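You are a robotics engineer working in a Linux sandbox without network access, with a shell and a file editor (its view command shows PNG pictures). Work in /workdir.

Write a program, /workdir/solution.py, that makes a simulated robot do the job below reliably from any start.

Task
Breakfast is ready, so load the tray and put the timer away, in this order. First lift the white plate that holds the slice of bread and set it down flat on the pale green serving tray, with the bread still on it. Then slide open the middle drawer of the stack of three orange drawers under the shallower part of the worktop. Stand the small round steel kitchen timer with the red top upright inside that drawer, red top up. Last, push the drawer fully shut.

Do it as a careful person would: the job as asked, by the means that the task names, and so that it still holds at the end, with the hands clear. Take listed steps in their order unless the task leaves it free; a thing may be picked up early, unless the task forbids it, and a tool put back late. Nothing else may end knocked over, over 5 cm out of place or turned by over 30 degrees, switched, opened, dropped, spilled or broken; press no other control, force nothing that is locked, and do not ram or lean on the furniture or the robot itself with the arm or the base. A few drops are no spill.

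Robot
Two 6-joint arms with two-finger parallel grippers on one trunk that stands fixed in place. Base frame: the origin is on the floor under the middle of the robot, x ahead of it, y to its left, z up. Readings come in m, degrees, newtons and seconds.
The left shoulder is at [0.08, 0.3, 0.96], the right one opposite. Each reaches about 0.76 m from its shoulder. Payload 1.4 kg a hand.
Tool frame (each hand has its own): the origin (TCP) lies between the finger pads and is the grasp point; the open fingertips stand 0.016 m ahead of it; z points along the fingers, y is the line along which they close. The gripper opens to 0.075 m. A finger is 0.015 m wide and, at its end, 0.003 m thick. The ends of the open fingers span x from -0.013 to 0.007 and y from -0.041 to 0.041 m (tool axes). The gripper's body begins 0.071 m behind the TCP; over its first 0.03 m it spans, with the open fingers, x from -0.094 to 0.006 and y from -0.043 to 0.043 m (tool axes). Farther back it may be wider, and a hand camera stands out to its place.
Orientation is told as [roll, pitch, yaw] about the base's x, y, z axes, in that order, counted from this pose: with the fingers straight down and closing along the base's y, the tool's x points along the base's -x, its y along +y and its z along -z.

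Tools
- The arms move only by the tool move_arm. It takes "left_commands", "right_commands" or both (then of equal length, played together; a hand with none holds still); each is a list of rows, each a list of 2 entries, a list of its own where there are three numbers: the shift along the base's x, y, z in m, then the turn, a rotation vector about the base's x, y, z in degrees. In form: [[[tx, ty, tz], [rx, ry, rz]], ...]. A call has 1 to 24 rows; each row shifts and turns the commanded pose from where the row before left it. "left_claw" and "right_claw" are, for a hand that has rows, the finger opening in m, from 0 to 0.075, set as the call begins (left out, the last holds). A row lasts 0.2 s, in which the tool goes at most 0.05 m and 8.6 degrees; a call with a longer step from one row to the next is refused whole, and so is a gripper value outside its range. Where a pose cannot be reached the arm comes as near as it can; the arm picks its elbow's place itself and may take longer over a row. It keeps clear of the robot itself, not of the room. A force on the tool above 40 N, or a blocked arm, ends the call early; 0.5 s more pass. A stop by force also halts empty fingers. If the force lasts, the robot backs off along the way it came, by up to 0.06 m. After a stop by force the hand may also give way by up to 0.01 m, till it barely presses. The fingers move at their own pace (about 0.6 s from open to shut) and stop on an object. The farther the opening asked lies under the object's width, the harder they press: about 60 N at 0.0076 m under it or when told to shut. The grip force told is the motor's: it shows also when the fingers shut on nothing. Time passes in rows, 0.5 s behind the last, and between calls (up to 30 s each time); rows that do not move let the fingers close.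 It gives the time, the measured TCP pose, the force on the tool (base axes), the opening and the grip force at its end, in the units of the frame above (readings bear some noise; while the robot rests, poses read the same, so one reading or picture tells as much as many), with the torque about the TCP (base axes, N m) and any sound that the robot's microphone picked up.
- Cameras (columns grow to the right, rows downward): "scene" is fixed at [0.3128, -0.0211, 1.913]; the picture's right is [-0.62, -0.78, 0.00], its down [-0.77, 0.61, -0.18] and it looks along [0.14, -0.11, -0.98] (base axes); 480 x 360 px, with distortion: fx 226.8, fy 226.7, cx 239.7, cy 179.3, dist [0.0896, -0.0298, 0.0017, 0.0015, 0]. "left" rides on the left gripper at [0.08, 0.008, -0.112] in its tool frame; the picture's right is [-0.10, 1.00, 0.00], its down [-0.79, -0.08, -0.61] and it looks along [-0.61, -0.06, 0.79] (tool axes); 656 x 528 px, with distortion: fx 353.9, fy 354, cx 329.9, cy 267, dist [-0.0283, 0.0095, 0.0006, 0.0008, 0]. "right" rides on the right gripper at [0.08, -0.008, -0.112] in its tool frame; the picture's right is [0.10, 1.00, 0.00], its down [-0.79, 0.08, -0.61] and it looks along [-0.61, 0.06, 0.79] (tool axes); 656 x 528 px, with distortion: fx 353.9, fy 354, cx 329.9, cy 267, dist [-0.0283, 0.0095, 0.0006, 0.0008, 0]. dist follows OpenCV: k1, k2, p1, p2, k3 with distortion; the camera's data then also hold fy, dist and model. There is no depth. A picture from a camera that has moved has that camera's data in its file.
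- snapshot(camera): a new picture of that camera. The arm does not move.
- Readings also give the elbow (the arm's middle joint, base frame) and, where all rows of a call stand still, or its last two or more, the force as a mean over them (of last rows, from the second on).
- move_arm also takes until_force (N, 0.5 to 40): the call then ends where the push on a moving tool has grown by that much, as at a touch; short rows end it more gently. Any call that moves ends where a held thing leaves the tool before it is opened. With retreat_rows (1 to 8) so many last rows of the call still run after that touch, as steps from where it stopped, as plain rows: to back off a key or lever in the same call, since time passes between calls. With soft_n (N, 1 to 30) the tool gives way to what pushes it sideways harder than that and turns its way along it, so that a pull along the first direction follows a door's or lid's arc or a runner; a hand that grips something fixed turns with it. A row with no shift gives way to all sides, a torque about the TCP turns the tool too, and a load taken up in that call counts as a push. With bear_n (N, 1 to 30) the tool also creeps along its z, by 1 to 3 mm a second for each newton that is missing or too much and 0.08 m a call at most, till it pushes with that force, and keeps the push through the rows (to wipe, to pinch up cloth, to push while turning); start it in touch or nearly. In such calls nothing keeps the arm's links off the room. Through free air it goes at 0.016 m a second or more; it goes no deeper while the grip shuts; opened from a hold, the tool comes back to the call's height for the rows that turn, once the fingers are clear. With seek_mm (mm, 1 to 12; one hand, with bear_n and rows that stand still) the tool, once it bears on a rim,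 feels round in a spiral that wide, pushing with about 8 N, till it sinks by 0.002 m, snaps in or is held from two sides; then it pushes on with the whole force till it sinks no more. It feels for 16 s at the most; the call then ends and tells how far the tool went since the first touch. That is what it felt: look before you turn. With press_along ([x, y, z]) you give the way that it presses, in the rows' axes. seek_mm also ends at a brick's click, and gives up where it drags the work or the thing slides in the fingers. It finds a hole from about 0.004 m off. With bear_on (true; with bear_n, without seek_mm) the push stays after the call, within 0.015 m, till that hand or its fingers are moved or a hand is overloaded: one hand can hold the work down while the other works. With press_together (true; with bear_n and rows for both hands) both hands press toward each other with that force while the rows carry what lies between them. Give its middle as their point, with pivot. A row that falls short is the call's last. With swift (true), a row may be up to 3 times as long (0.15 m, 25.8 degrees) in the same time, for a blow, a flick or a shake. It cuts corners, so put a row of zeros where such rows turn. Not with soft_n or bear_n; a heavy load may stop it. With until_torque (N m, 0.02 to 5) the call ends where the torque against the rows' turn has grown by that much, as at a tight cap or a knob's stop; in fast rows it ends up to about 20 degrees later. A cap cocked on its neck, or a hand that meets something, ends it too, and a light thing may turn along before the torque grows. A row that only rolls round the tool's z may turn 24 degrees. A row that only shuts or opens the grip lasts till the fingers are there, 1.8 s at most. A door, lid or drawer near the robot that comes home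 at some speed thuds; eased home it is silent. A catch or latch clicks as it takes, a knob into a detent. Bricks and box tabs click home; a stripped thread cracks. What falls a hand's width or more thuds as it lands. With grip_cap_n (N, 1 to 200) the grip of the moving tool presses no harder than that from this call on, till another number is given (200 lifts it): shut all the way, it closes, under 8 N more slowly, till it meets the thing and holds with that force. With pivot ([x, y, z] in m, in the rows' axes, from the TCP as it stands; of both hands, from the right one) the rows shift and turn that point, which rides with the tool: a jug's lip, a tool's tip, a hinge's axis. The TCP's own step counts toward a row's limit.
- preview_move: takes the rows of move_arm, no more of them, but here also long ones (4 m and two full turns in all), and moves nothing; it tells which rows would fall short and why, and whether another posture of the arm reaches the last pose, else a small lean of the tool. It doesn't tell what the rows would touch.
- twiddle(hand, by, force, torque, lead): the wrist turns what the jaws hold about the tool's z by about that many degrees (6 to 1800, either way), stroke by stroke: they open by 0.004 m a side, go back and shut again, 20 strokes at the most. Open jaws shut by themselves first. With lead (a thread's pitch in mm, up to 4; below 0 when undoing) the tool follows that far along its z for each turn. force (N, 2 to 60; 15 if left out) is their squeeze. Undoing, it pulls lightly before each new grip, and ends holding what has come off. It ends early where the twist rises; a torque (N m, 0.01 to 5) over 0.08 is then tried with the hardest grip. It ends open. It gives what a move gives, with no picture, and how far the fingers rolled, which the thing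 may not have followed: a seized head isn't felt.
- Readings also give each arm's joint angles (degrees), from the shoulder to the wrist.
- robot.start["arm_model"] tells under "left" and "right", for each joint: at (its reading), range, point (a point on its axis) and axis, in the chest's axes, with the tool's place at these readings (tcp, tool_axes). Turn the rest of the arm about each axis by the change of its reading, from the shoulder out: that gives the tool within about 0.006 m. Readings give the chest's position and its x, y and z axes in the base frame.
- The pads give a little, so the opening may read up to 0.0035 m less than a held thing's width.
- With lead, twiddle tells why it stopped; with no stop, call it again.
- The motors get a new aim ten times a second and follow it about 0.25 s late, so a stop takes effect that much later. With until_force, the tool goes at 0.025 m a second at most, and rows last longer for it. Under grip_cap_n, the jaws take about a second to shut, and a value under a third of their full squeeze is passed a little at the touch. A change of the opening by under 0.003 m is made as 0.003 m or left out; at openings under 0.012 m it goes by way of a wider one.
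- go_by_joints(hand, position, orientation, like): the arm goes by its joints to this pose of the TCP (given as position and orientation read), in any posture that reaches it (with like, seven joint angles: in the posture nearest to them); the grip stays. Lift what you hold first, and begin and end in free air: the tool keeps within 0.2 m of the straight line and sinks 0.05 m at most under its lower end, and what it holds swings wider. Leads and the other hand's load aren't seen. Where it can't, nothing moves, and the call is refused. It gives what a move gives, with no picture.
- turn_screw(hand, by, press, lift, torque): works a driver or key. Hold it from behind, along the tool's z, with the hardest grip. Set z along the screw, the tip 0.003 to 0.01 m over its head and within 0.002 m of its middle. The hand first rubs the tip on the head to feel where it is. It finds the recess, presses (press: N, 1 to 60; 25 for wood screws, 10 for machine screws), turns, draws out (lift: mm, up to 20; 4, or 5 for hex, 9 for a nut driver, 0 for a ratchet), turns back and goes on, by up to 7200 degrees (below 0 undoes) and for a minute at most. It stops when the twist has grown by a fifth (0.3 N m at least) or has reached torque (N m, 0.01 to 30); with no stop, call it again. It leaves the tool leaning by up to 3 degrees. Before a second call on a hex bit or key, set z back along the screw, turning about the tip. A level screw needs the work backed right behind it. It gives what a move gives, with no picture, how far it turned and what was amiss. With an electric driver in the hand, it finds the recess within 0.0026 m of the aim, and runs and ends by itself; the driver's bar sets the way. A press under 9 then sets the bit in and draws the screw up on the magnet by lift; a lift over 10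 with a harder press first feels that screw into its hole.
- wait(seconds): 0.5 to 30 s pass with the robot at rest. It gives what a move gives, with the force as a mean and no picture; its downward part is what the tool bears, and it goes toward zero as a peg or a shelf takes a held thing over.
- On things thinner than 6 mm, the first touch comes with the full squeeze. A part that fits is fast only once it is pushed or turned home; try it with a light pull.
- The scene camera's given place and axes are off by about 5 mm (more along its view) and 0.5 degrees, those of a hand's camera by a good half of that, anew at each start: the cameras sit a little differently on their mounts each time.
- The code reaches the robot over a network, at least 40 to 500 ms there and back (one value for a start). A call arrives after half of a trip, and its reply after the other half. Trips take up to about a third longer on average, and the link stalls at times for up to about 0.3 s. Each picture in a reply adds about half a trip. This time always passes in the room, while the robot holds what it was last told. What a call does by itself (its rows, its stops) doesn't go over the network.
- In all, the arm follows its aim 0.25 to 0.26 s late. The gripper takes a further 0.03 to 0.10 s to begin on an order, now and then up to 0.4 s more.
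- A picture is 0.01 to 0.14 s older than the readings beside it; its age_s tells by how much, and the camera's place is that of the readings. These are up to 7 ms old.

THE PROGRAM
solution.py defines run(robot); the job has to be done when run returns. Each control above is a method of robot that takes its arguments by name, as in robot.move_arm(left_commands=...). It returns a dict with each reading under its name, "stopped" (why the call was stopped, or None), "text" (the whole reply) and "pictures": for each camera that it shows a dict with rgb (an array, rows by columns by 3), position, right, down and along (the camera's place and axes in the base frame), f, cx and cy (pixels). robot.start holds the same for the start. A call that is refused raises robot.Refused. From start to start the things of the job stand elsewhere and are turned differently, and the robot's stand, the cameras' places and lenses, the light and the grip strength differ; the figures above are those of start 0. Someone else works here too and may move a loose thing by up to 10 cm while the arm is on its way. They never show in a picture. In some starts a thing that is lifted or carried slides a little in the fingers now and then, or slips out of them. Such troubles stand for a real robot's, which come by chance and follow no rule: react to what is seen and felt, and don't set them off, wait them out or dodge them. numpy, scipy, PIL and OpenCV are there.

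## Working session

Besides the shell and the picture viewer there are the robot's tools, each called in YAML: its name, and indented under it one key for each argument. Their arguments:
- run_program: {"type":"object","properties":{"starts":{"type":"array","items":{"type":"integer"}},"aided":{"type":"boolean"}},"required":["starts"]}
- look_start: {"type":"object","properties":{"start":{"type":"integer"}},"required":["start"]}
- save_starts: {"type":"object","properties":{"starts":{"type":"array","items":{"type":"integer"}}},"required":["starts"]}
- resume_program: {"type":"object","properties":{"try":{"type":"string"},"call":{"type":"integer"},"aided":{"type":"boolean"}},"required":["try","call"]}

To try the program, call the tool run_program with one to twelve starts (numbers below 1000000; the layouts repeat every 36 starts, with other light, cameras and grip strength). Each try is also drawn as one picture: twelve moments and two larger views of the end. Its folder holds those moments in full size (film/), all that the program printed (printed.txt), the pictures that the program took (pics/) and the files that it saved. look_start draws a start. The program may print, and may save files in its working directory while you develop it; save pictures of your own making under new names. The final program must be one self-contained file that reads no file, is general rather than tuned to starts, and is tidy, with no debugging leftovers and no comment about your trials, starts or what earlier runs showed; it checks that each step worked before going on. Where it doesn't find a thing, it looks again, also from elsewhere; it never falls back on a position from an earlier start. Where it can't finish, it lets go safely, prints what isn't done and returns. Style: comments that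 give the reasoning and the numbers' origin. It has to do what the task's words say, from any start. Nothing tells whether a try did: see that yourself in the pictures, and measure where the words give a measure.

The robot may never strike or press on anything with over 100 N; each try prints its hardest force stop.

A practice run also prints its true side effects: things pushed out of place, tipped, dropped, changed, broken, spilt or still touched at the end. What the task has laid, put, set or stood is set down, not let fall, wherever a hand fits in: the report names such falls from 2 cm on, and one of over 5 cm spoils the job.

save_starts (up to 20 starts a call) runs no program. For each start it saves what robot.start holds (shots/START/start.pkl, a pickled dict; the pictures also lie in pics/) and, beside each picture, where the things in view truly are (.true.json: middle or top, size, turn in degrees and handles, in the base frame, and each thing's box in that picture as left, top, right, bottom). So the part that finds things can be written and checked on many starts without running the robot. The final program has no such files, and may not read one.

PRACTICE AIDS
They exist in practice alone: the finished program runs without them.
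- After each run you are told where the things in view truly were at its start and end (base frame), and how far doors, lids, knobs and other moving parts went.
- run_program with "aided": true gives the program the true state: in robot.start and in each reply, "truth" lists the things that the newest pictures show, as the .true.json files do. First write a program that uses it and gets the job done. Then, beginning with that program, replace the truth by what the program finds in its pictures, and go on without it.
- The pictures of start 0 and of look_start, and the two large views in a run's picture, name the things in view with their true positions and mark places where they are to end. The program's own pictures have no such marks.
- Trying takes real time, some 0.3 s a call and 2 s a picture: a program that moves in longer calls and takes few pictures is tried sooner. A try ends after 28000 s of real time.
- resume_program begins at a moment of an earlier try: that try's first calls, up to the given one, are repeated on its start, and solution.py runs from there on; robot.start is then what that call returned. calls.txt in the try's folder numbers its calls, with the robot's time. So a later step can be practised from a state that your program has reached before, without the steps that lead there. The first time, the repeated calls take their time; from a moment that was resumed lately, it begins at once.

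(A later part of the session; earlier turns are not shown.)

```bash
cd /workdir/dev; cat p1_arm.py
```

```text
# ---------------------------------------------------------------- the arms

# Link lengths and joint ranges as robot.start["arm_model"] gives them. The joints here are
# base yaw, shoulder, elbow, wrist pitch, wrist yaw and roll, in degrees.
UPPER_ARM, FOREARM, ELBOW_BEND, WRIST, HAND, TCP_OFFSET = 0.264, 0.2523, 13.75, 0.074, 0.1662, 0.0442
# The elbow is kept 10 degrees from straight: beyond, it can snap through to its other side.
LOWEST = np.array([-140, -88, 24, -88, -88, -118])
HIGHEST = np.array([140, 118, 175, 88, 88, 118])
SIDE = {'left': 1, 'right': -1}
FINGERS_DOWN = np.diag([-1.0, 1.0, -1.0])
TIP = 0.016                                             # fingertips ahead of the TCP
# Measured from how far each joint rests from its command: after moves either way, and pressing.
FRICTION = np.array([0.3, 0.7, 0.5, 0.6, 0.4, 0.35])    # degrees
STIFFNESS = np.array([80, 80, 80, 10, 10, 10])          # N m / rad


def rotation(vector):
    return Rotation.from_rotvec(vector, degrees=True).as_matrix()


def turn(yaw):
    return rotation(yaw * UP)


def bearing(vector):
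    return np.degrees(np.arctan2(vector[1], vector[0]))


def attitude(heading, tilt, spin):
    """Tool axes: fingers raised by tilt from straight down toward the heading, spun about themselves.
    At spin 0 they close level with the camera below; at +90 the camera is on their right."""
    return turn(heading) @ rotation(-tilt * Y) @ turn(spin) @ FINGERS_DOWN


def shoulder(hand):
    return np.array([0.06, 0.3 * SIDE[hand], 0.96])


def forward(hand, q):
    """TCP, tool axes and the places of shoulder, elbow and both wrist joints."""
    yaw, upper, elbow, pitch, sway, roll = np.radians(q)
    out = np.array([np.cos(yaw), np.sin(yaw), 0])

    def along(angle):
        return np.sin(angle) * out + np.cos(angle) * UP

    slope = upper + elbow + pitch
    joints = np.cumsum([shoulder(hand) + 0.02 * out, UPPER_ARM * along(upper),
                        FOREARM * along(upper + elbow - np.radians(ELBOW_BEND)), WRIST * along(slope)], 0)
    z = np.cos(sway) * along(slope) + np.sin(sway) * np.cross(UP, out)
    x = along(slope + np.pi / 2)
    x = np.cos(roll) * x + np.sin(roll) * np.cross(z, x)
    return joints[-1] + HAND * z + TCP_OFFSET * x, np.column_stack([x, np.cross(z, x), z]), joints


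def inverse(hand, position, axes):
    """Joints for a pose, elbow up. Out of reach gives an elbow below its range."""
    x, _, z = axes.T
    wrist = position - HAND * z - TCP_OFFSET * x - shoulder(hand)
    yaw = np.arctan2(wrist[1], wrist[0])
    out = np.array([np.cos(yaw), np.sin(yaw), 0])
    slope = (np.arctan2(z @ out, z[2]) + np.pi / 4) % (2 * np.pi) - np.pi / 4
    r, h = wrist @ out - 0.02 - WRIST * np.sin(slope), wrist[2] - WRIST * np.cos(slope)
    bend = np.arccos(np.clip((r * r + h * h - UPPER_ARM ** 2 - FOREARM ** 2) / (2 * UPPER_ARM * FOREARM), -1, 1))
    upper = np.arctan2(r, h) - np.arctan2(FOREARM * np.sin(bend), UPPER_ARM + FOREARM * np.cos(bend))
    elbow = bend + np.radians(ELBOW_BEND)
    level = np.cos(slope) * out - np.sin(slope) * UP
    return np.degrees([yaw, upper, elbow, slope - upper - elbow, np.arcsin(np.clip(z @ np.cross(UP, out), -1, 1)),
                       np.arctan2(x @ np.cross(z, level), x @ level)])


def joint_margin(q):
    return min((q - LOWEST).min(), (HIGHEST - q).min())


def within_range(q):
    """Shoulder and wrist make up for a stretch that is cut short, so the hand stays on its line."""
    return np.clip(q + max(0, LOWEST[2] - q[2]) * np.array([0, -0.5, 1, -0.5, 0, 0]), LOWEST, HIGHEST)


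def deflection(hand, q, force, point):
    """How far the commands must lead the joints to exert a force at a point of the tool frame."""
    def place(joints):
        position, axes, _ = forward(hand, joints)
        return position + axes @ point
    levers = np.array([place(q + 0.01 * d) - place(q) for d in np.eye(6)]) / np.radians(0.01)
    return np.degrees(levers @ force / STIFFNESS)


class Arm:
    """One soft arm. Commands lead each joint by its friction and by the sag seen in the last free move."""

    def __init__(self, robot, hand):
        self.robot, self.hand = robot, hand
        self.read(robot.start)
        self.command = self.q
        self.sag = np.zeros(6)
        self.lead = np.zeros(6)         # the part of the command that exerts a wanted force

    def read(self, reply):
        self.position = np.array(reply[self.hand + '_position'])
        self.axes = Rotation.from_euler('xyz', reply[self.hand + '_orientation'], degrees=True).as_matrix() @ FINGERS_DOWN
        self.q = inverse(self.hand, self.position, self.axes)
        self.inverted = reply[self.hand + '_joint angles'][3] < ELBOW_BEND
        self.force = np.array(reply[self.hand + '_wrist_force'])
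        self.width = reply[self.hand + '_width']
        self.squeeze = reply[self.hand + '_grasp_force']
        self.stopped = reply.get('stopped')

    def holds(self):
        return self.squeeze > 10 and self.width > 0.002

    def point(self, offset):
        return self.position + self.axes @ offset

    def jump(self, q):
        """A move by joints: the only one that sets the command to a known pose."""
        position, axes, _ = forward(self.hand, q)
        angles = Rotation.from_matrix(axes @ FINGERS_DOWN).as_euler('xyz', degrees=True)
        # The robot counts mirrored for the two arms, and has a seventh, fixed joint.
        side = SIDE[self.hand]
        like = np.array([-side * q[0], q[1], 0, q[2], q[3], 90 + side * q[4], -side * q[5]])
        self.read(self.robot.go_by_joints(hand=self.hand, position=position.tolist(), orientation=angles.tolist(),
                                          like=like.tolist()))
        self.command = self.q if self.stopped else q
        self.sag, self.lead = np.zeros(6), np.zeros(6)

    def line(self, position, axes, step):
        """Joints along the straight way to a pose, starting and ending gently."""
        swing = Rotation.from_matrix(axes @ self.axes.T).as_rotvec(degrees=True)
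        length = max(np.linalg.norm(position - self.position), np.linalg.norm(swing) * 0.005)
        return [inverse(self.hand, self.position + t * (position - self.position), rotation(t * swing) @ self.axes)
                for t in ease(length / step)]

    def arc(self, q, step):
        """Joints along the straight way in joint space; a degree counts as 8 mm."""
        return [self.q + t * (q - self.q) for t in ease(np.abs(q - self.q).max() * 0.008 / step)]

    def aims(self, path, force=(0, 0, 0), at=(0, 0, TIP)):
        """For each row of a path of joints: the command, its share that exerts the force (one for
        all rows, or one for each) at a tool point, and the side of each joint's friction band."""
        before = self.q
        grind = np.clip((self.command - self.q - self.sag - self.lead) / FRICTION, -1, 1)
        rest = self.command - self.q - FRICTION * grind - self.sag
        for i, (q, push) in enumerate(zip(path, np.broadcast_to(force, (len(path), 3)))):
            grind = np.clip(grind + (q - before) / 0.05, -1, 1)
            lead = deflection(self.hand, q, push, at)
            fade = max(0, 1 - (i + 1) / min(len(path), 4))
            yield within_range(q + self.sag + FRICTION * grind + fade * rest + (1 - fade) * lead), lead, grind
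            before = q

    def follow(self, path, free=True, claw=None, **load):
        """Plays a path of joints. False if the robot stopped it."""
        if self.inverted:
            self.jump(within_range(self.q))
        start = self.q
        commands, leads, grinds = zip(*self.aims(path, **load))
        self.lead, grind = leads[-1], grinds[-1]
        if not self.send(commands, claw):
            return False
        if free:
            # A joint that moved to the end rests at the edge of its friction band; one that
            # did not follow lies inside the band, which therefore reaches at least that far.
            driven = (np.abs(grind) > 0.99) & ((np.abs(self.q - start) > 0.1) | ((path[-1] - self.q) * grind > 0))
            seen = self.command - self.q - self.lead - FRICTION * grind
            self.sag = np.clip(np.where(driven, seen, self.sag), -4, 4)
        return True

    def send(self, commands, claw=None):
        options = {} if claw is None else {self.hand + '_claw': claw}
        poses = [forward(self.hand, self.command)[:2]]
        rows = []
        for q in commands:
            position, axes, _ = forward(self.hand, q)
            shift = position - poses[-1][0]
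            swing = Rotation.from_matrix(axes @ poses[-1][1].T).as_rotvec(degrees=True)
            # A row may be 0.05 m and 8.6 degrees long.
            parts = int(max(np.linalg.norm(shift) / 0.048, np.linalg.norm(swing) / 8.4)) + 1
            for _ in range(parts):
                rows.append([(shift / parts).tolist(), (swing / parts).tolist()])
                poses.append((poses[-1][0] + shift / parts, rotation(swing / parts) @ poses[-1][1]))
        for first in range(0, len(rows), 24):
            reply = self.robot.move_arm(**{self.hand + '_commands': rows[first:first + 24]}, **options)
            self.read(reply)
            lag(self, poses[min(first + 24, len(rows))], commands[-1])  #D
            # After a stop, or a row that fell short, the robot goes on from where the arm is.
            if self.stopped or 'out of reach' in reply['text']:
                self.command, self.lead = self.q, np.zeros(6)
                return False
        self.command = commands[-1]
        return True

    def go(self, position, axes=None, step=0.03, **options):
        return self.follow(self.line(position, self.axes if axes is None else axes, step), **options)

    def settle(self, position, axes, within=0.002, step=0.03, **options):
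        """A free move, corrected from the readings till the TCP rests at the pose."""
        for _ in range(4):
            if not self.go(position, axes, step, **options):
                return False
            if np.linalg.norm(position - self.position) < within:
                break
        return True

    def feel(self, direction, reach, firm=1, **load):
        """Advances in steps of 3 mm. True at a touch: where the arm is soft, the tool stands 5 mm
        behind its command; where it is stiff (up to 5 N a mm), the push has grown by 8 N, twice what
        friction varies by. Both limits are multiplied by firm."""
        start = self.position
        travels = np.arange(0.003, reach, 0.003)
        path = [inverse(self.hand, start + travel * direction, self.axes) for travel in travels]
        made, pushes = [0, 0], []
        for travel, (command, self.lead, _) in zip(travels, list(self.aims(path, **load))):
            if not self.send([command]):
                return True
            made.append((self.position - start) @ direction)
            pushes.append(-self.force @ direction)
            log('      feel', travel, made[-1], self.position, self.force)  #D
            stands = travel - made[-1] > 0.005 * firm and made[-1] - made[-3] < 0.003
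            if stands or len(pushes) > 2 and pushes[-1] > np.median(pushes[:-1]) + 8 * firm:
                return True
        return False

    def grip(self, width):
        """Moves the fingers with the arm's command unchanged."""
        self.send([self.command] * 3, width)


def ease(rows):
    """Shares of the way after each row, slow at both ends, none longer than 1 / rows."""
    n = int(rows) + 3
    speed = np.minimum(np.minimum(np.arange(1, n + 1), np.arange(n, 0, -1)), 3)
    return np.cumsum(speed) / speed.sum()
```

```bash
cd /workdir/dev; cat p2_see.py
```

```text
# ---------------------------------------------------------------- seeing

def project(pic, points):
    """Pixel columns and rows of base-frame points (OpenCV lens model)."""
    c = (points - np.array(pic['position'])) @ np.array([pic['right'], pic['down'], pic['along']]).T
    x, y = c[..., 0] / c[..., 2], c[..., 1] / c[..., 2]
    k1, k2, p1, p2, k3 = pic.get('dist', np.zeros(5))
    r = x * x + y * y
    gain = 1 + r * (k1 + r * (k2 + r * k3))
    u = pic['f'] * (x * gain + 2 * p1 * x * y + p2 * (r + 2 * x * x)) + pic['cx']
    v = pic.get('fy', pic['f']) * (y * gain + p1 * (r + 2 * y * y) + 2 * p2 * x * y) + pic['cy']
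    # Far outside the field of view the lens polynomial folds back into the picture.
    seen = (r < 2.2) & (c[..., 2] > 0)
    return np.where(seen, u, -9), np.where(seen, v, -9)


def sample(pic, layer, points):
    """A layer of the picture at base-frame points (rows x columns x 3); NaN out of view."""
    u, v = project(pic, points)
    return cv2.remap(layer, u.astype(np.float32), v.astype(np.float32), cv2.INTER_LINEAR,
                     borderValue=float('nan'))


def log_colours(pic):
    """Logarithms of red, green and blue: their differences do not depend on light or colour cast."""
    return cv2.split(np.log(cv2.GaussianBlur(pic['rgb'].astype(np.float32), (0, 0), 0.8) + 12))


def placed(poses, points):
    """A shape's points at each of the poses (x, y, yaw)."""
    c, s = np.cos(np.radians(poses[:, 2:])), np.sin(np.radians(poses[:, 2:]))
    x, y, z = points.T
    return np.stack([poses[:, :1] + c * x - s * y, poses[:, 1:2] + s * x + c * y, z + 0 * c], -1)


def contrast(pic, layer, outer, inner, cap):
    """How much higher the layer is at the inner points than at the outer ones, as a share of cap.
    Capping each pair lets a long faint outline win over a short strong one, and an arm that hides
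    a part costs only that part."""
    return np.nan_to_num(np.clip((sample(pic, layer, inner) - sample(pic, layer, outer)) / cap, -1, 1))


def fit(score, centre, span, step):
    """The pose with the highest score, and that score: a grid first, then ever closer trials round
    the best 25. The score is told how far from an outline to sample, which shrinks with them."""
    step = np.array(step, float)
    axes = [c + s * np.arange(-round(w / s), round(w / s) + 1) if s else [c] for c, w, s in zip(centre, span, step)]
    poses = np.stack(np.meshgrid(*axes), -1).reshape(-1, len(step))
    random = np.random.default_rng(0)
    for scale in (1, 0.7, 0.5, 0.35, 0.25, 0.15, 0.1):
        reach = step[0] * max(scale, 0.35)
        scores = np.concatenate([score(part, reach) for part in np.array_split(poses, len(poses) // 4000 + 1)])
        best = poses[np.argsort(-scores)[:25]]
        trials = np.repeat(best, 40, 0)
        poses = np.vstack([best, trials + 0.4 * scale * step * random.normal(size=trials.shape)])
    return best[0], scores.max()


def strip(start, end, z, n):
    """n points along a level line, and the unit normal on its right."""
    a, b = np.array([*start, z]), np.array([*end, z])
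    return np.linspace(a, b, n), np.tile(np.cross(b - a, UP) / np.linalg.norm(b - a), (n, 1))


def ring(radius, z, n=40):
    a = np.linspace(0, 2 * np.pi, n, endpoint=False)
    return np.column_stack([radius * np.cos(a), radius * np.sin(a), np.full(n, z)])


def find_worktop(pic):
    """Pose of the outer corner of the worktop's step. The stone is far bluer than the orange wood
    and the tan floor that show beyond its edge."""
    red, _, blue = log_colours(pic)
    blue[redness(pic) > 0.2] = np.nan      # the timer may stand at the edge

    def score(poses, reach):
        # A camera beyond an edge sees the slab's side face too, so the outline is the lower edge.
        eye = turn(-poses[0, 2]) @ (pic['position'] - np.append(poses[0, :2], 0))
        lower = np.array([eye[0] < STEP, eye[1] > 0, eye[0] < 0]) & (reach < 0.012)
        z = WORKTOP - SLAB * lower
        edges = [strip((STEP, 0.45), (STEP, 0.01), z[0], 18), strip((STEP - 0.01, 0), (0.01, 0), z[1], 7),
                 strip((0, -0.01), (0, -0.55), z[2], 22)]
        line, out = (np.vstack(part) for part in zip(*edges))
        sides = placed(poses, line + reach * out), placed(poses, line - reach * out)
        return (contrast(pic, blue, *sides, 0.25) + contrast(pic, blue - red, *sides, 0.1)).mean(1) / 2

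    return fit(score, (0.45, 0, 0), (0.25, 0.6, 60), (0.015, 0.015, 3))


def find_plate(pic, centre, span, top=PLATE_TOP):
    """The white disc is bluer than its shadow and what it stands on, and bluer than the bread."""
    red, _, blue = log_colours(pic)

    def score(poses, reach):
        rim = [placed(poses, ring(PLATE_RADIUS + side * max(reach, 0.005), top)) for side in (1, -1)]
        bread = [placed(poses, ring(radius, top)) for radius in (0.033, PLATE_RADIUS - 0.018)]
        return (contrast(pic, blue, *rim, 0.2) + contrast(pic, blue - red, *rim, 0.1)
                + contrast(pic, blue - red, *bread, 0.15)).mean(1) / 3

    pose, quality = fit(score, (*centre[:2], 0), (span, span, 0), (0.01, 0.01, 0))
    return pose[:2], quality


def has_bread(pic, plate):
    """Whether a third of the plate's middle is browner than the china round it (by about 0.25 in logs)."""
    red, _, blue = log_colours(pic)
    middle, china = (sample(pic, red - blue, np.append(plate, 0) + [ring(r, PLATE_TOP) for r in radii])
                     for radii in ((0.02, 0.04, 0.06), (0.085,)))
    return np.nanpercentile(middle, 67) - np.nanpercentile(china, 25) > 0.1


def find_rim(pic, centre, span):
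    """The plate's rim in a hand camera's slanting view: its centre and upward normal. The normal
    shows how the hand is truly turned. The plate is pinker than the stone and the shadow round it,
    and its near edge, seen 3 mm under the top, is lighter than that shadow."""
    red, green, blue = log_colours(pic)
    pink = cv2.GaussianBlur(red + blue - 2 * green, (0, 0), 1.5)
    rim = ring(PLATE_RADIUS, 0, 72)
    near = np.clip(rim @ turn(bearing(pic['position'] - centre)) @ X / PLATE_RADIUS - 0.4, 0, 0.3) / 0.3
    rim[:, 2] = -0.003 * near

    def score(poses, reach):
        u, v = project(pic, poses[:, None, :3] + rim + (poses[:, 3:] @ rim[:, :2].T)[..., None] * UP)
        du, dv = (np.roll(w, -1, 1) - np.roll(w, 1, 1) for w in (u, v))
        across = reach / np.maximum(np.hypot(du, dv), 1e-6)

        def rise(layer, cap, scale):
            """Sampled across the outline in the picture, where a metre of reach is scale pixels."""
            inner, outer = (cv2.remap(layer, np.float32(u + side * across * dv), np.float32(v - side * across * du),
                                      cv2.INTER_LINEAR, borderValue=float('nan')) for side in (scale, -scale))
            return np.nan_to_num(np.clip((inner - outer) / cap, -1, 1))
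        light = near * rise(green, 0.35, 700) + (1 - near) * 0.6 * np.abs(rise(green, 0.06, 500))
        return (0.65 * rise(pink, 0.035, 1000) + 0.35 * light).mean(1)

    pose, quality = fit(score, (*centre, 0, 0), (span, span, span, 0.08, 0.08), (0.009, 0.009, 0.004, 0.04, 0.04))
    normal = np.append(-pose[3:], 1)
    return pose[:3], normal / np.linalg.norm(normal), quality


def find_tray(pic, stone, centre, span):
    """The tray is less blue than the stone (by 0.11 in logs). Floor, wood and bread are so too, but
    redder than the stone; the green cloth by the sink is darker (by 0.2 to 0.4)."""
    layers = log_colours(pic)
    red, green, blue = (layer - np.nanmedian(sample(pic, layer, stone[None])) for layer in layers)
    pale_green = np.clip((green - blue) / 0.08, 0, 1) * (green - red > -0.015) * (green > -0.25)
    a, b = TRAY_HALF
    edges = [strip((a, 0.04 - b), (a, b - 0.04), TRAY_TOP, 8), strip((a - 0.04, b), (0.04 - a, b), TRAY_TOP, 12),
             strip((-a, b - 0.04), (-a, 0.04 - b), TRAY_TOP, 8), strip((0.04 - a, -b), (a - 0.04, -b), TRAY_TOP, 12)]
    line, out = (np.vstack(part) for part in zip(*edges))

    def score(poses, reach):
        return contrast(pic, pale_green, placed(poses, line + reach * out), placed(poses, line - reach * out), 1).mean(1)

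    return fit(score, (*centre[:2], 0), (span, span, 90), (0.016, 0.016, 5))


def redness(pic):
    """High on the timer's top. Orange wood has as much red, but far more green than blue."""
    red, green, blue = log_colours(pic)
    return red - green - np.abs(green - blue)


def find_timer(pic, centre, span):
    """The foot of a timer that stands upright at the centre's height, from its red disc."""
    layer = redness(pic)

    def score(poses, _):
        sides = [placed(poses, ring(TIMER_RADIUS + d, centre[2] + CAP_HEIGHT, 16)) for d in (0.01, -0.012)]
        return contrast(pic, layer, *sides, 1.5).mean(1)

    pose, quality = fit(score, (*centre[:2], 0), (span, span, 0), (0.008, 0.008, 0))
    return np.append(pose[:2], centre[2]), quality


def find_cap(pic, expected, span):
    """The middle of the timer's red top in a hand camera, or None if it is not within span of where
    it is expected. The two upright planes that graze it give its bearing and, as its radius is
    known, its distance."""
    eye = np.array(pic['position'])
    lens = np.array([[pic['f'], 0, pic['cx']], [0, pic.get('fy', pic['f']), pic['cy']], [0, 0, 1]])
    heading = bearing(expected - eye)
    layer = redness(pic)
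    # The sheen at the top's edges is paler than its middle; nothing round it passes 0.2.
    _, labels = cv2.connectedComponents((layer > 0.3).astype(np.uint8))
    strong = np.bincount(labels[layer > 0.6], minlength=1)
    for label in np.argsort(-strong)[:3]:
        if strong[label] < 200:
            break
        pixels = np.argwhere(labels == label)[:, ::-1].astype(float)
        flat = cv2.undistortPoints(pixels[:, None], lens, np.array(pic.get('dist', np.zeros(5))))[:, 0]
        rays = np.c_[flat, np.ones(len(flat))] @ np.array([pic['right'], pic['down'], pic['along']]) @ turn(heading)
        angles = np.arctan2(rays[:, 1], rays[:, 0])
        left, right = np.percentile(angles, (99.9, 0.1))
        slope = np.mean(rays[:, 2] / np.hypot(rays[:, 0], rays[:, 1]))
        level = turn(heading + np.degrees(left + right) / 2) @ X
        cap = eye + CAP_RADIUS / np.sin((left - right) / 2) * (level + slope * UP)
        if np.linalg.norm(cap - expected) < span:
            return cap
    return None
```

```bash
cd /workdir/dev; cat p3_plan.py
```

```text
# ---------------------------------------------------------------- keeping clear

# Balls (x, y, z, radius in the tool frame) round the gripper's body, the wrist motor and the camera.
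HAND_BALLS = np.array([[x, y, -0.092, 0.028] for x in (-0.018, -0.07) for y in (-0.02, 0.02)]
                      + [[-0.044, 0, -0.13, 0.036], [0.08, 0, -0.122, 0.024], [0.03, 0, -0.125, 0.012]])


def box(origin, yaw, low, high):
    """A box between two corners given in a frame at origin, turned by yaw."""
    low, high = np.array(low), np.array(high)
    return np.append(origin[:2], 0) + turn(yaw) @ (low + high) / 2, turn(yaw), (high - low) / 2


# The robot's shoulder plate, its column and the camera's mast, as the scene camera shows them.
TRUNK = [box((0, 0), 0, (-0.06, -0.42, 0.86), (0.18, 0.42, 0.89)),
         box((0, 0), 0, (-0.05, -0.07, 0), (0.12, 0.07, 0.86)),
         box((0, 0), 0, (-0.05, -0.03, 0.89), (0.01, 0.03, 2))]


def clearance(hand, q, boxes, width=0.075, tips=False):
    """Least distance from the arm to the boxes. Fingertips are left out where they are meant to touch."""
    position, axes, (top, elbow, pitch, sway) = forward(hand, q)
    fingers = [[-0.012, side * (width / 2 + 0.012), -0.052, 0.02] for side in (1, -1)]
    if tips:
        fingers += [[0, side * width / 2, 0, 0.02] for side in (1, 0, -1)]
    balls = np.vstack([HAND_BALLS, fingers])
    centres = np.vstack([position + balls[:, :3] @ axes.T, [sway, (top + 3 * elbow) / 4], np.linspace(elbow, pitch, 6)])
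    radii = np.r_[balls[:, 3], 0.04, 0.04, 0.05, [0.04] * 5]
    return min((np.linalg.norm(np.maximum(np.abs((centres - middle) @ sides) - half, 0), axis=1) - radii).min()
               for middle, sides, half in boxes)


def room(hand, poses, boxes, width=0.075):
    """How much room the tightest of the poses has, in m; a degree left in a joint counts as 3 mm.
    More than 0.04 m is no better, and an arm nearly stretched is hard to steer."""
    least = 0.04
    for pose in poses:
        q = inverse(hand, *pose)
        short = np.linalg.norm(forward(hand, q)[0] - pose[0])
        least = min(least, 0.003 * joint_margin(within_range(q) if q[2] < LOWEST[2] else q), 0.002 * (q[2] - 26) - short)
        if least > -0.02:
            least = min(least, clearance(hand, q, boxes, width))
    return least
```

```bash
cd /workdir/dev; sed -n 1,330p p4_job.py
```

```text
# ---------------------------------------------------------------- the job

OPEN = 0.075
RIM_OPENING = 0.03      # lets the upper finger pass over the rim while the lower one skims the stone
RIM_DEPTH = 0.025       # a grip this deep holds the plate level and stays clear of the bread
GRIP_TO_PLATE = PLATE_RADIUS - RIM_DEPTH + TIP * np.cos(np.radians(RIM_SLOPE))
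# Radius, height and side step of the two looks at the rim; the step brings all of it into view.
RIM_VIEWS = (0.14, 0.065, 0.04), (0.125, 0.025, 0.035)
DRAWER_DRAG = 4.5       # N, from how far it bends the wrist: 9 mm a newton at the fingertip
# The finger enters the slit within a band of 12 mm, and the readings' height is up to 4 cm off.
SLIT_TRIES = 0.01 * np.array([0, 1, -1, 2, -2, 3, -3, 4, 0.5, -0.5, 1.5, -1.5, 2.5, -2.5, 3.5])
HALFWAY = 0.14          # out by this much or less, the drawer leaves room for a hand before it
HOOK_TILT = 62          # the steepest finger that reaches the back of the slit
TIMER_GRIP = 0.022      # above the foot: on the steel body, below the dial, the tips off the ground
GRIP_TO_CAP = (CAP_HEIGHT - TIMER_GRIP) * UP
TIMER_LOAD = dict(force=TIMER_WEIGHT * UP, at=(0, 0, 0))
CARRY_HEIGHT = WORKTOP + TIMER_GRIP + 0.03


def on_worktop(foot):
    return foot[2] > (WORKTOP + DRAWER_FLOOR) / 2


def parked(hand, yaw=80):
    """Folded, high and turned outward, the arm hides nothing of the worktop."""
    return np.array([yaw * SIDE[hand], -25, 125, 45, 0, 0.0])


class Job:
    def __init__(self, robot):
        self.robot = robot
        self.arms = {hand: Arm(robot, hand) for hand in SIDE}
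        self.corner = self.heading = None       # the kitchen frame
        self.timer = self.tray = None
        self.taken = None                       # the pose in which the timer was gripped
        self.opening = 0.0                      # how far the drawer is out
        self.face, self.top = FRONT, PANEL_TOP  # its shut front as the hand's readings have it

    # ------------------------------------------------------------ places and ways

    def at(self, x, y, z):
        """Kitchen frame to base frame."""
        return self.corner + turn(self.heading) @ (x, y, z)

    def local(self, point):
        return turn(-self.heading) @ (point - self.corner)

    def furniture(self):
        parts = [((0, -2, WORKTOP - SLAB), (1, 0, WORKTOP)), ((0.02, -2, 0), (1, -0.01, WORKTOP)),
                 ((STEP, 0, WORKTOP - SLAB), (1, 2, WORKTOP)), ((FRONT, 0, 0), (1, 2, WORKTOP)),
                 ((0.45, -2, 0), (1, 2, 2))]    # kettle, tap and wall cabinets
        return TRUNK + [box(self.corner, self.heading, *part) for part in parts]

    def drawer(self):
        """Front and sides of the drawer as far as it is out."""
        face = FRONT - self.opening
        parts = [((face, MIDDLE - 0.21, 0.39), (face + PANEL, MIDDLE + 0.21, PANEL_TOP))]
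        parts += [((face, y - 0.01, 0.43), (FRONT, y + 0.01, 0.66)) for y in (MIDDLE - 0.19, MIDDLE + 0.19)]
        return [box(self.corner, self.heading, *part) for part in parts]

    def things(self):
        a, b = TRAY_HALF
        boxes = [box(self.tray[:2], self.tray[2], (-a, -b, WORKTOP), (a, b, TRAY_TOP))]
        if self.timer is not None and on_worktop(self.timer):
            boxes.append(box(self.timer, self.heading, (-0.03, -0.03, WORKTOP), (0.03, 0.03, WORKTOP + TIMER_HEIGHT)))
        return boxes

    def travel(self, arm, goal, claw=None):
        """Moves the empty hand to a set of joint angles, by way of another one if that is safer."""
        boxes = self.furniture() + self.drawer() + self.things()

        def tightest(a, b):
            return min(clearance(arm.hand, q, boxes, tips=True) for q in np.linspace(a, b, 14))

        needed = min(0.05, tightest(arm.q, arm.q), tightest(goal, goal)) - 0.005
        random = np.random.default_rng(0)
        detours = np.clip((arm.q + goal) / 2 + random.normal(size=(300, 6)) * (30, 35, 30, 30, 15, 15),
                          LOWEST + 10, HIGHEST - 10)
        for via in [goal, *sorted(detours, key=lambda q: np.linalg.norm(q - arm.q) + np.linalg.norm(q - goal))]:
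            if tightest(arm.q, via) >= needed and tightest(via, goal) >= needed:
                break
        else:
            raise Unfinished('no free way for the %s arm' % arm.hand)
        log('travel', arm.hand, goal.round(), 'direct' if via is goal else via.round())  #D
        for q in ([] if via is goal else [via]) + [goal]:
            if not arm.follow(arm.arc(q, 0.045), claw=claw):
                raise Unfinished('the %s arm met something on its way' % arm.hand)

    @staticmethod
    def is_parked(arm):
        return np.abs(arm.q - parked(arm.hand)).max() < 5

    def park(self, arm):
        if not self.is_parked(arm):
            self.travel(arm, parked(arm.hand))
            arm.jump(parked(arm.hand))

    def back_off(self, arm):
        """Over the worktop, draws the fingers back along themselves and lifts the hand; then parks it."""
        if arm.position[2] > WORKTOP - 0.05:
            arm.go(arm.position - 0.04 * arm.axes[:, 2], step=0.012, free=False)
            arm.go(arm.position + max(0, WORKTOP + 0.14 - arm.position[2]) * UP)
        self.park(arm)

    def give_up(self):
        """Clears the hands. The plate rests between calls; a held timer goes back to where it stood."""
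        for arm in self.arms.values():
            if arm.holds() and arm.width > TIMER_RADIUS:
                position, axes = self.taken
                for point in (arm.position, position):
                    arm.go(np.append(point[:2], position[2] + 0.04), axes, free=False, **TIMER_LOAD)
                self.set_down(arm)
            elif arm.holds():
                arm.grip(arm.width + 0.01)
            if self.tray is not None and not self.is_parked(arm):
                self.back_off(arm)

    # ------------------------------------------------------------ looking

    def look(self, camera):
        return self.robot.snapshot(camera=camera)['pictures'][camera]

    def views(self):
        """The scene camera twice, then each hand's camera across the worktop from high up."""
        yield self.look('scene')
        yield self.look('scene')
        for arm in self.arms.values():
            for yaw in (30, 0, -30):
                arm.jump(parked(arm.hand, yaw) + (0, 20, -30, 25, 0, 0))
                yield self.look(arm.hand)
            arm.jump(parked(arm.hand))

    def locate(self, name, finder, enough):
        """Looks till the finder's outline is at least that complete."""
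        for pic in self.views():
            found, quality = finder(pic)
            log('locate', name, found, round(quality, 2))  #D
            if quality >= enough:
                for arm in self.arms.values():
                    if not self.is_parked(arm):
                        arm.jump(parked(arm.hand))
                return found
        raise Unfinished('the %s was not found' % name)

    def see_tray(self, pic):
        stone = np.array([self.at(x, y, WORKTOP) for x in np.linspace(0.17, 0.45, 8) for y in np.linspace(-0.25, 0.25, 8)])
        pose, quality = find_tray(pic, stone, self.at(0.22, -0.45, 0), 0.3)
        pose[2] = self.heading + (pose[2] - self.heading + 90) % 180 - 90
        return pose, quality

    def see_plate(self, pic):
        return find_plate(pic, self.at(0.22, -0.25, 0), 0.5)

    def see_timer(self, pic):
        """The foot of the upright timer, on the worktop or in the open drawer."""
        foot, quality = find_timer(pic, self.at(0.2, -0.1, WORKTOP), 0.5)
        x, y, _ = self.local(foot)
        sightings = [(foot, quality if x > (STEP if y > 0.01 else 0) - 0.01 else 0)]
        if self.opening:
            sightings.append(find_timer(pic, self.at(FRONT - self.opening / 2, MIDDLE, DRAWER_FLOOR), 0.17))
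        return max(sightings, key=lambda sighting: sighting[1])

    def survey(self):
        # Straight up is free wherever the hands start; from there they pass over all that is near.
        for arm in self.arms.values():
            arm.go(arm.position + 0.16 * UP, attitude(0, 25, 0))
            arm.jump(parked(arm.hand))
        pose = self.locate('worktop', find_worktop, 0.6)
        self.corner, self.heading = np.append(pose[:2], 0), pose[2]

    # ------------------------------------------------------------ the plate

    def load_tray(self):
        for _ in range(5):
            plate = self.locate('plate', self.see_plate, 0.55)
            self.tray = self.locate('tray', self.see_tray, 0.35)
            self.timer = self.locate('timer', self.see_timer, 0.4)
            # Flat on the tray's floor, the plate's rim stays within the tray's rim.
            offset = turn(-self.tray[2])[:2, :2] @ (plate - self.tray[:2])
            log('plate in tray', offset)  #D
            if np.all(np.abs(offset) < np.array(TRAY_HALF) - PLATE_RADIUS):
                if not has_bread(self.look('scene'), plate):
                    raise Unfinished('the bread is not on the plate')
                return
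            arm, heading, spin = self.plan_plate(plate)
            grasp = self.take_plate(arm, plate, heading, spin)
            if grasp is not None:
                self.deliver_plate(arm, heading, spin, *grasp)
            self.back_off(arm)
        raise Unfinished('the plate did not get onto the tray')

    @staticmethod
    def rim_pose(centre, heading, spin, radius=PLATE_RADIUS - RIM_DEPTH, height=-0.0155, aside=0.0):
        """The pose that has the lower fingertip at that radius, that height from the rim's top and
        that far toward the camera's side."""
        axes = attitude(heading, 90 - RIM_SLOPE - 2, spin)
        tip = np.array([-aside, np.sign(spin) * (RIM_OPENING / 2 + 0.003), TIP])
        return centre - radius * turn(heading) @ X + height * UP - axes @ tip, axes

    def tray_spot(self):
        """A little beyond the tray's middle, so that the low gripper body comes down inside its rim."""
        return np.append(self.tray[:2], PLATE_TOP) + 0.035 * turn(self.tray[2]) @ X

    def tray_heading(self, heading):
        """Toward the tray's length, as far as that goes without turning the bread much."""
        return heading + np.clip(self.tray[2] - heading, -18, 18)

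    def plan_plate(self, plate):
        centre = np.append(plate, PLATE_TOP)
        boxes = TRUNK + self.things()

        def worth(choice):
            hand, heading, spin = choice
            low = [self.rim_pose(centre, heading, spin, *place) for place in ((0.075,), (0.12,), RIM_VIEWS[-1])]
            carried = [self.rim_pose(centre + t * (self.tray_spot() - centre) + 0.06 * UP,
                                     heading + t * (self.tray_heading(heading) - heading), spin) for t in (0, 0.3, 1)]
            return (min(room(hand, low, boxes, RIM_OPENING), room(hand, carried, TRUNK + self.things()[1:], 0))
                    - 0.0002 * abs(heading - self.tray[2]))

        hand, heading, spin = best = max(itertools.product(SIDE, self.heading + np.arange(-90, 61, 5), (90, -90)), key=worth)
        log('plan plate', best, worth(best))  #D
        if worth(best) < -0.02:
            raise Unfinished("the plate's rim is out of reach")
        return self.arms[hand], heading, spin

    def take_plate(self, arm, plate, heading, spin):
        """Pinches the rim. Gives the hand's turn error and the scene camera's place error, or None."""
        seen = np.append(plate, PLATE_TOP)
        self.travel(arm, inverse(arm.hand, *self.rim_pose(seen, heading, spin, 0.17, 0.12)), claw=RIM_OPENING)
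        centre, twist = seen, np.eye(3)
        # The readings were seen up to 33 mm off, mostly in height.
        for view, span in zip(RIM_VIEWS, (0.036, 0.012)):
            position, axes = self.rim_pose(centre, heading, spin, *view)
            arm.go(position, twist @ axes)
            found, normal, quality = find_rim(self.look(arm.hand), arm.position + twist @ (centre - arm.position), span)
            log('rim', found, normal, round(quality, 2), true='side plate')  #D
            if quality < 0.35 or self.disturbed(plate):
                return None
            # The plate lies level, so a tilt in the picture is the error of the hand's reading.
            twist = rotation(np.degrees(np.cross(UP, normal)))
            centre = arm.position + twist.T @ (found - arm.position)
            log('   centre', centre)  #D
        position, axes = self.rim_pose(centre, heading, spin, 0.118, 0.005)
        arm.go(position, twist @ axes)
        arm.settle(self.rim_pose(centre, heading, spin, 0.118)[0], twist @ axes, step=0.01)
        position, axes = self.rim_pose(centre, heading, spin)
        arm.go(position, twist @ axes, step=0.01, free=False)
        log('in', (arm.position - position) * 1000, true='side plate')  #D
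        arm.grip(0.0)
        log('grip', arm.width, arm.position, true='side plate')  #D
        # The rim reads 4 mm thick well inside the pads, and about 1 mm when only its edge is caught.
        if not 0.0034 < arm.width < 0.01:
            arm.grip(RIM_OPENING)
            return None
        return axes.T @ twist @ axes, centre - seen

    def disturbed(self, plate):
        """Whether the plate or the timer beside it is now plainly somewhere else."""
        pic = self.look('scene')
        sightings = (*self.see_plate(pic), plate, 0.55), (*self.see_timer(pic), self.timer, 0.4)
        log('   scene', sightings)  #D
        return any(quality > enough and np.linalg.norm(now - before) > 0.02 for now, quality, before, enough in sightings)

    def deliver_plate(self, arm, heading, spin, twist, error):
        """Carries the plate to the tray and lets go. It is set down after each way, and only then is
        the tray looked at again, in case it was moved meanwhile."""
        for _ in range(4):
            tray, quality = self.see_tray(self.look('scene'))
            log('   tray', tray, round(quality, 2))  #D
            if quality > 0.4 and np.linalg.norm(tray[:2] - self.tray[:2]) > 0.02:
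                self.tray = tray
            start = arm.position + GRIP_TO_PLATE * turn(heading) @ X
            start[2] = PLATE_TOP + error[2]
            way = self.tray_spot() + error - start
            if np.linalg.norm(way) < 0.025:
                break
            self.hop(arm, start, way, heading, self.tray_heading(heading), spin, twist)
            log('hop', arm.width, arm.position, true='side plate')  #D
            if not arm.holds():
                return
            heading = self.tray_heading(heading)
            # Commanded to where it rests, the hand neither bears the plate nor presses on it.
            for _ in range(2):
                arm.go(arm.position - 0.002 * UP, attitude(heading, 90 - RIM_SLOPE - 1.5, spin) @ twist, free=False)
                log('down', arm.width, arm.position, true='side plate')  #D
        arm.grip(0.014)
        log('open', arm.width, arm.position, true='side plate')  #D

    @staticmethod
    def hop(arm, start, way, heading, final_heading, spin, twist):
        """Lifts, carries and sets down in one call. Bearing the plate takes a lead of 6 to 8 cm, and
        an arm that comes to rest that far from its command is stopped as blocked."""
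        rows = np.arange(1, 23)
        shares = np.r_[np.zeros(5), ease(10), np.ones(4)]
        # 4 cm up clears the tray's 19 mm rim by more than the lead is ever wrong.
        lifts = np.interp(rows, (2, 6, 17, 20, 22), (0, 0.04, 0.04, 0.012, TRAY_FLOOR - WORKTOP))
        path = []
        for share, lift in zip(shares, lifts):
            toward = heading + share * (final_heading - heading)
            position = start + share * way - GRIP_TO_PLATE * turn(toward) @ X + (lift - 0.004) * UP
            path.append(inverse(arm.hand, position, attitude(toward, 90 - RIM_SLOPE, spin) @ twist))
        arm.follow(path, free=False, force=np.outer(np.interp(rows, (20, 22), (1, 0.5)), PLATE_WEIGHT * UP),
                   at=attitude(0, 90 - RIM_SLOPE, spin).T @ (GRIP_TO_PLATE * X))
        if arm.stopped and arm.holds():
            arm.jump(arm.q)     # the arm sank after the stop, so its command has to be set anew

    # ------------------------------------------------------------ the drawer

    def hook_tip(self):
        """The open hand's upper fingertip, in the tool frame."""
        return np.array([0, -np.sign(self.hook[2]) * OPEN / 2, TIP])

    def hook_pose(self, x, z, tilt):
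        """The pose that has that fingertip at kitchen x and z."""
        _, y, spin = self.hook
        axes = attitude(self.heading, tilt, spin)
        return self.at(x, y, z) - axes @ self.hook_tip(), axes

    def fingertip(self, arm):
        """Kitchen place of that fingertip."""
        return self.local(arm.point(self.hook_tip()))

    def plan_drawer(self):
        """Chooses the hand and the place on the front, then how far it can pull and with what tilt."""
        boxes = self.furniture()

        def worth(hook):
            self.hook = hook
            poses = [self.hook_pose(FRONT - out, z, tilt)
                     for out, z, tilt in ((0.04, 0.69, HOOK_TILT), (0.0, 0.66, HOOK_TILT), (0.03, 0.68, 34), (0.04, 0.66, 25), (0.12, 0.655, 15))]
```

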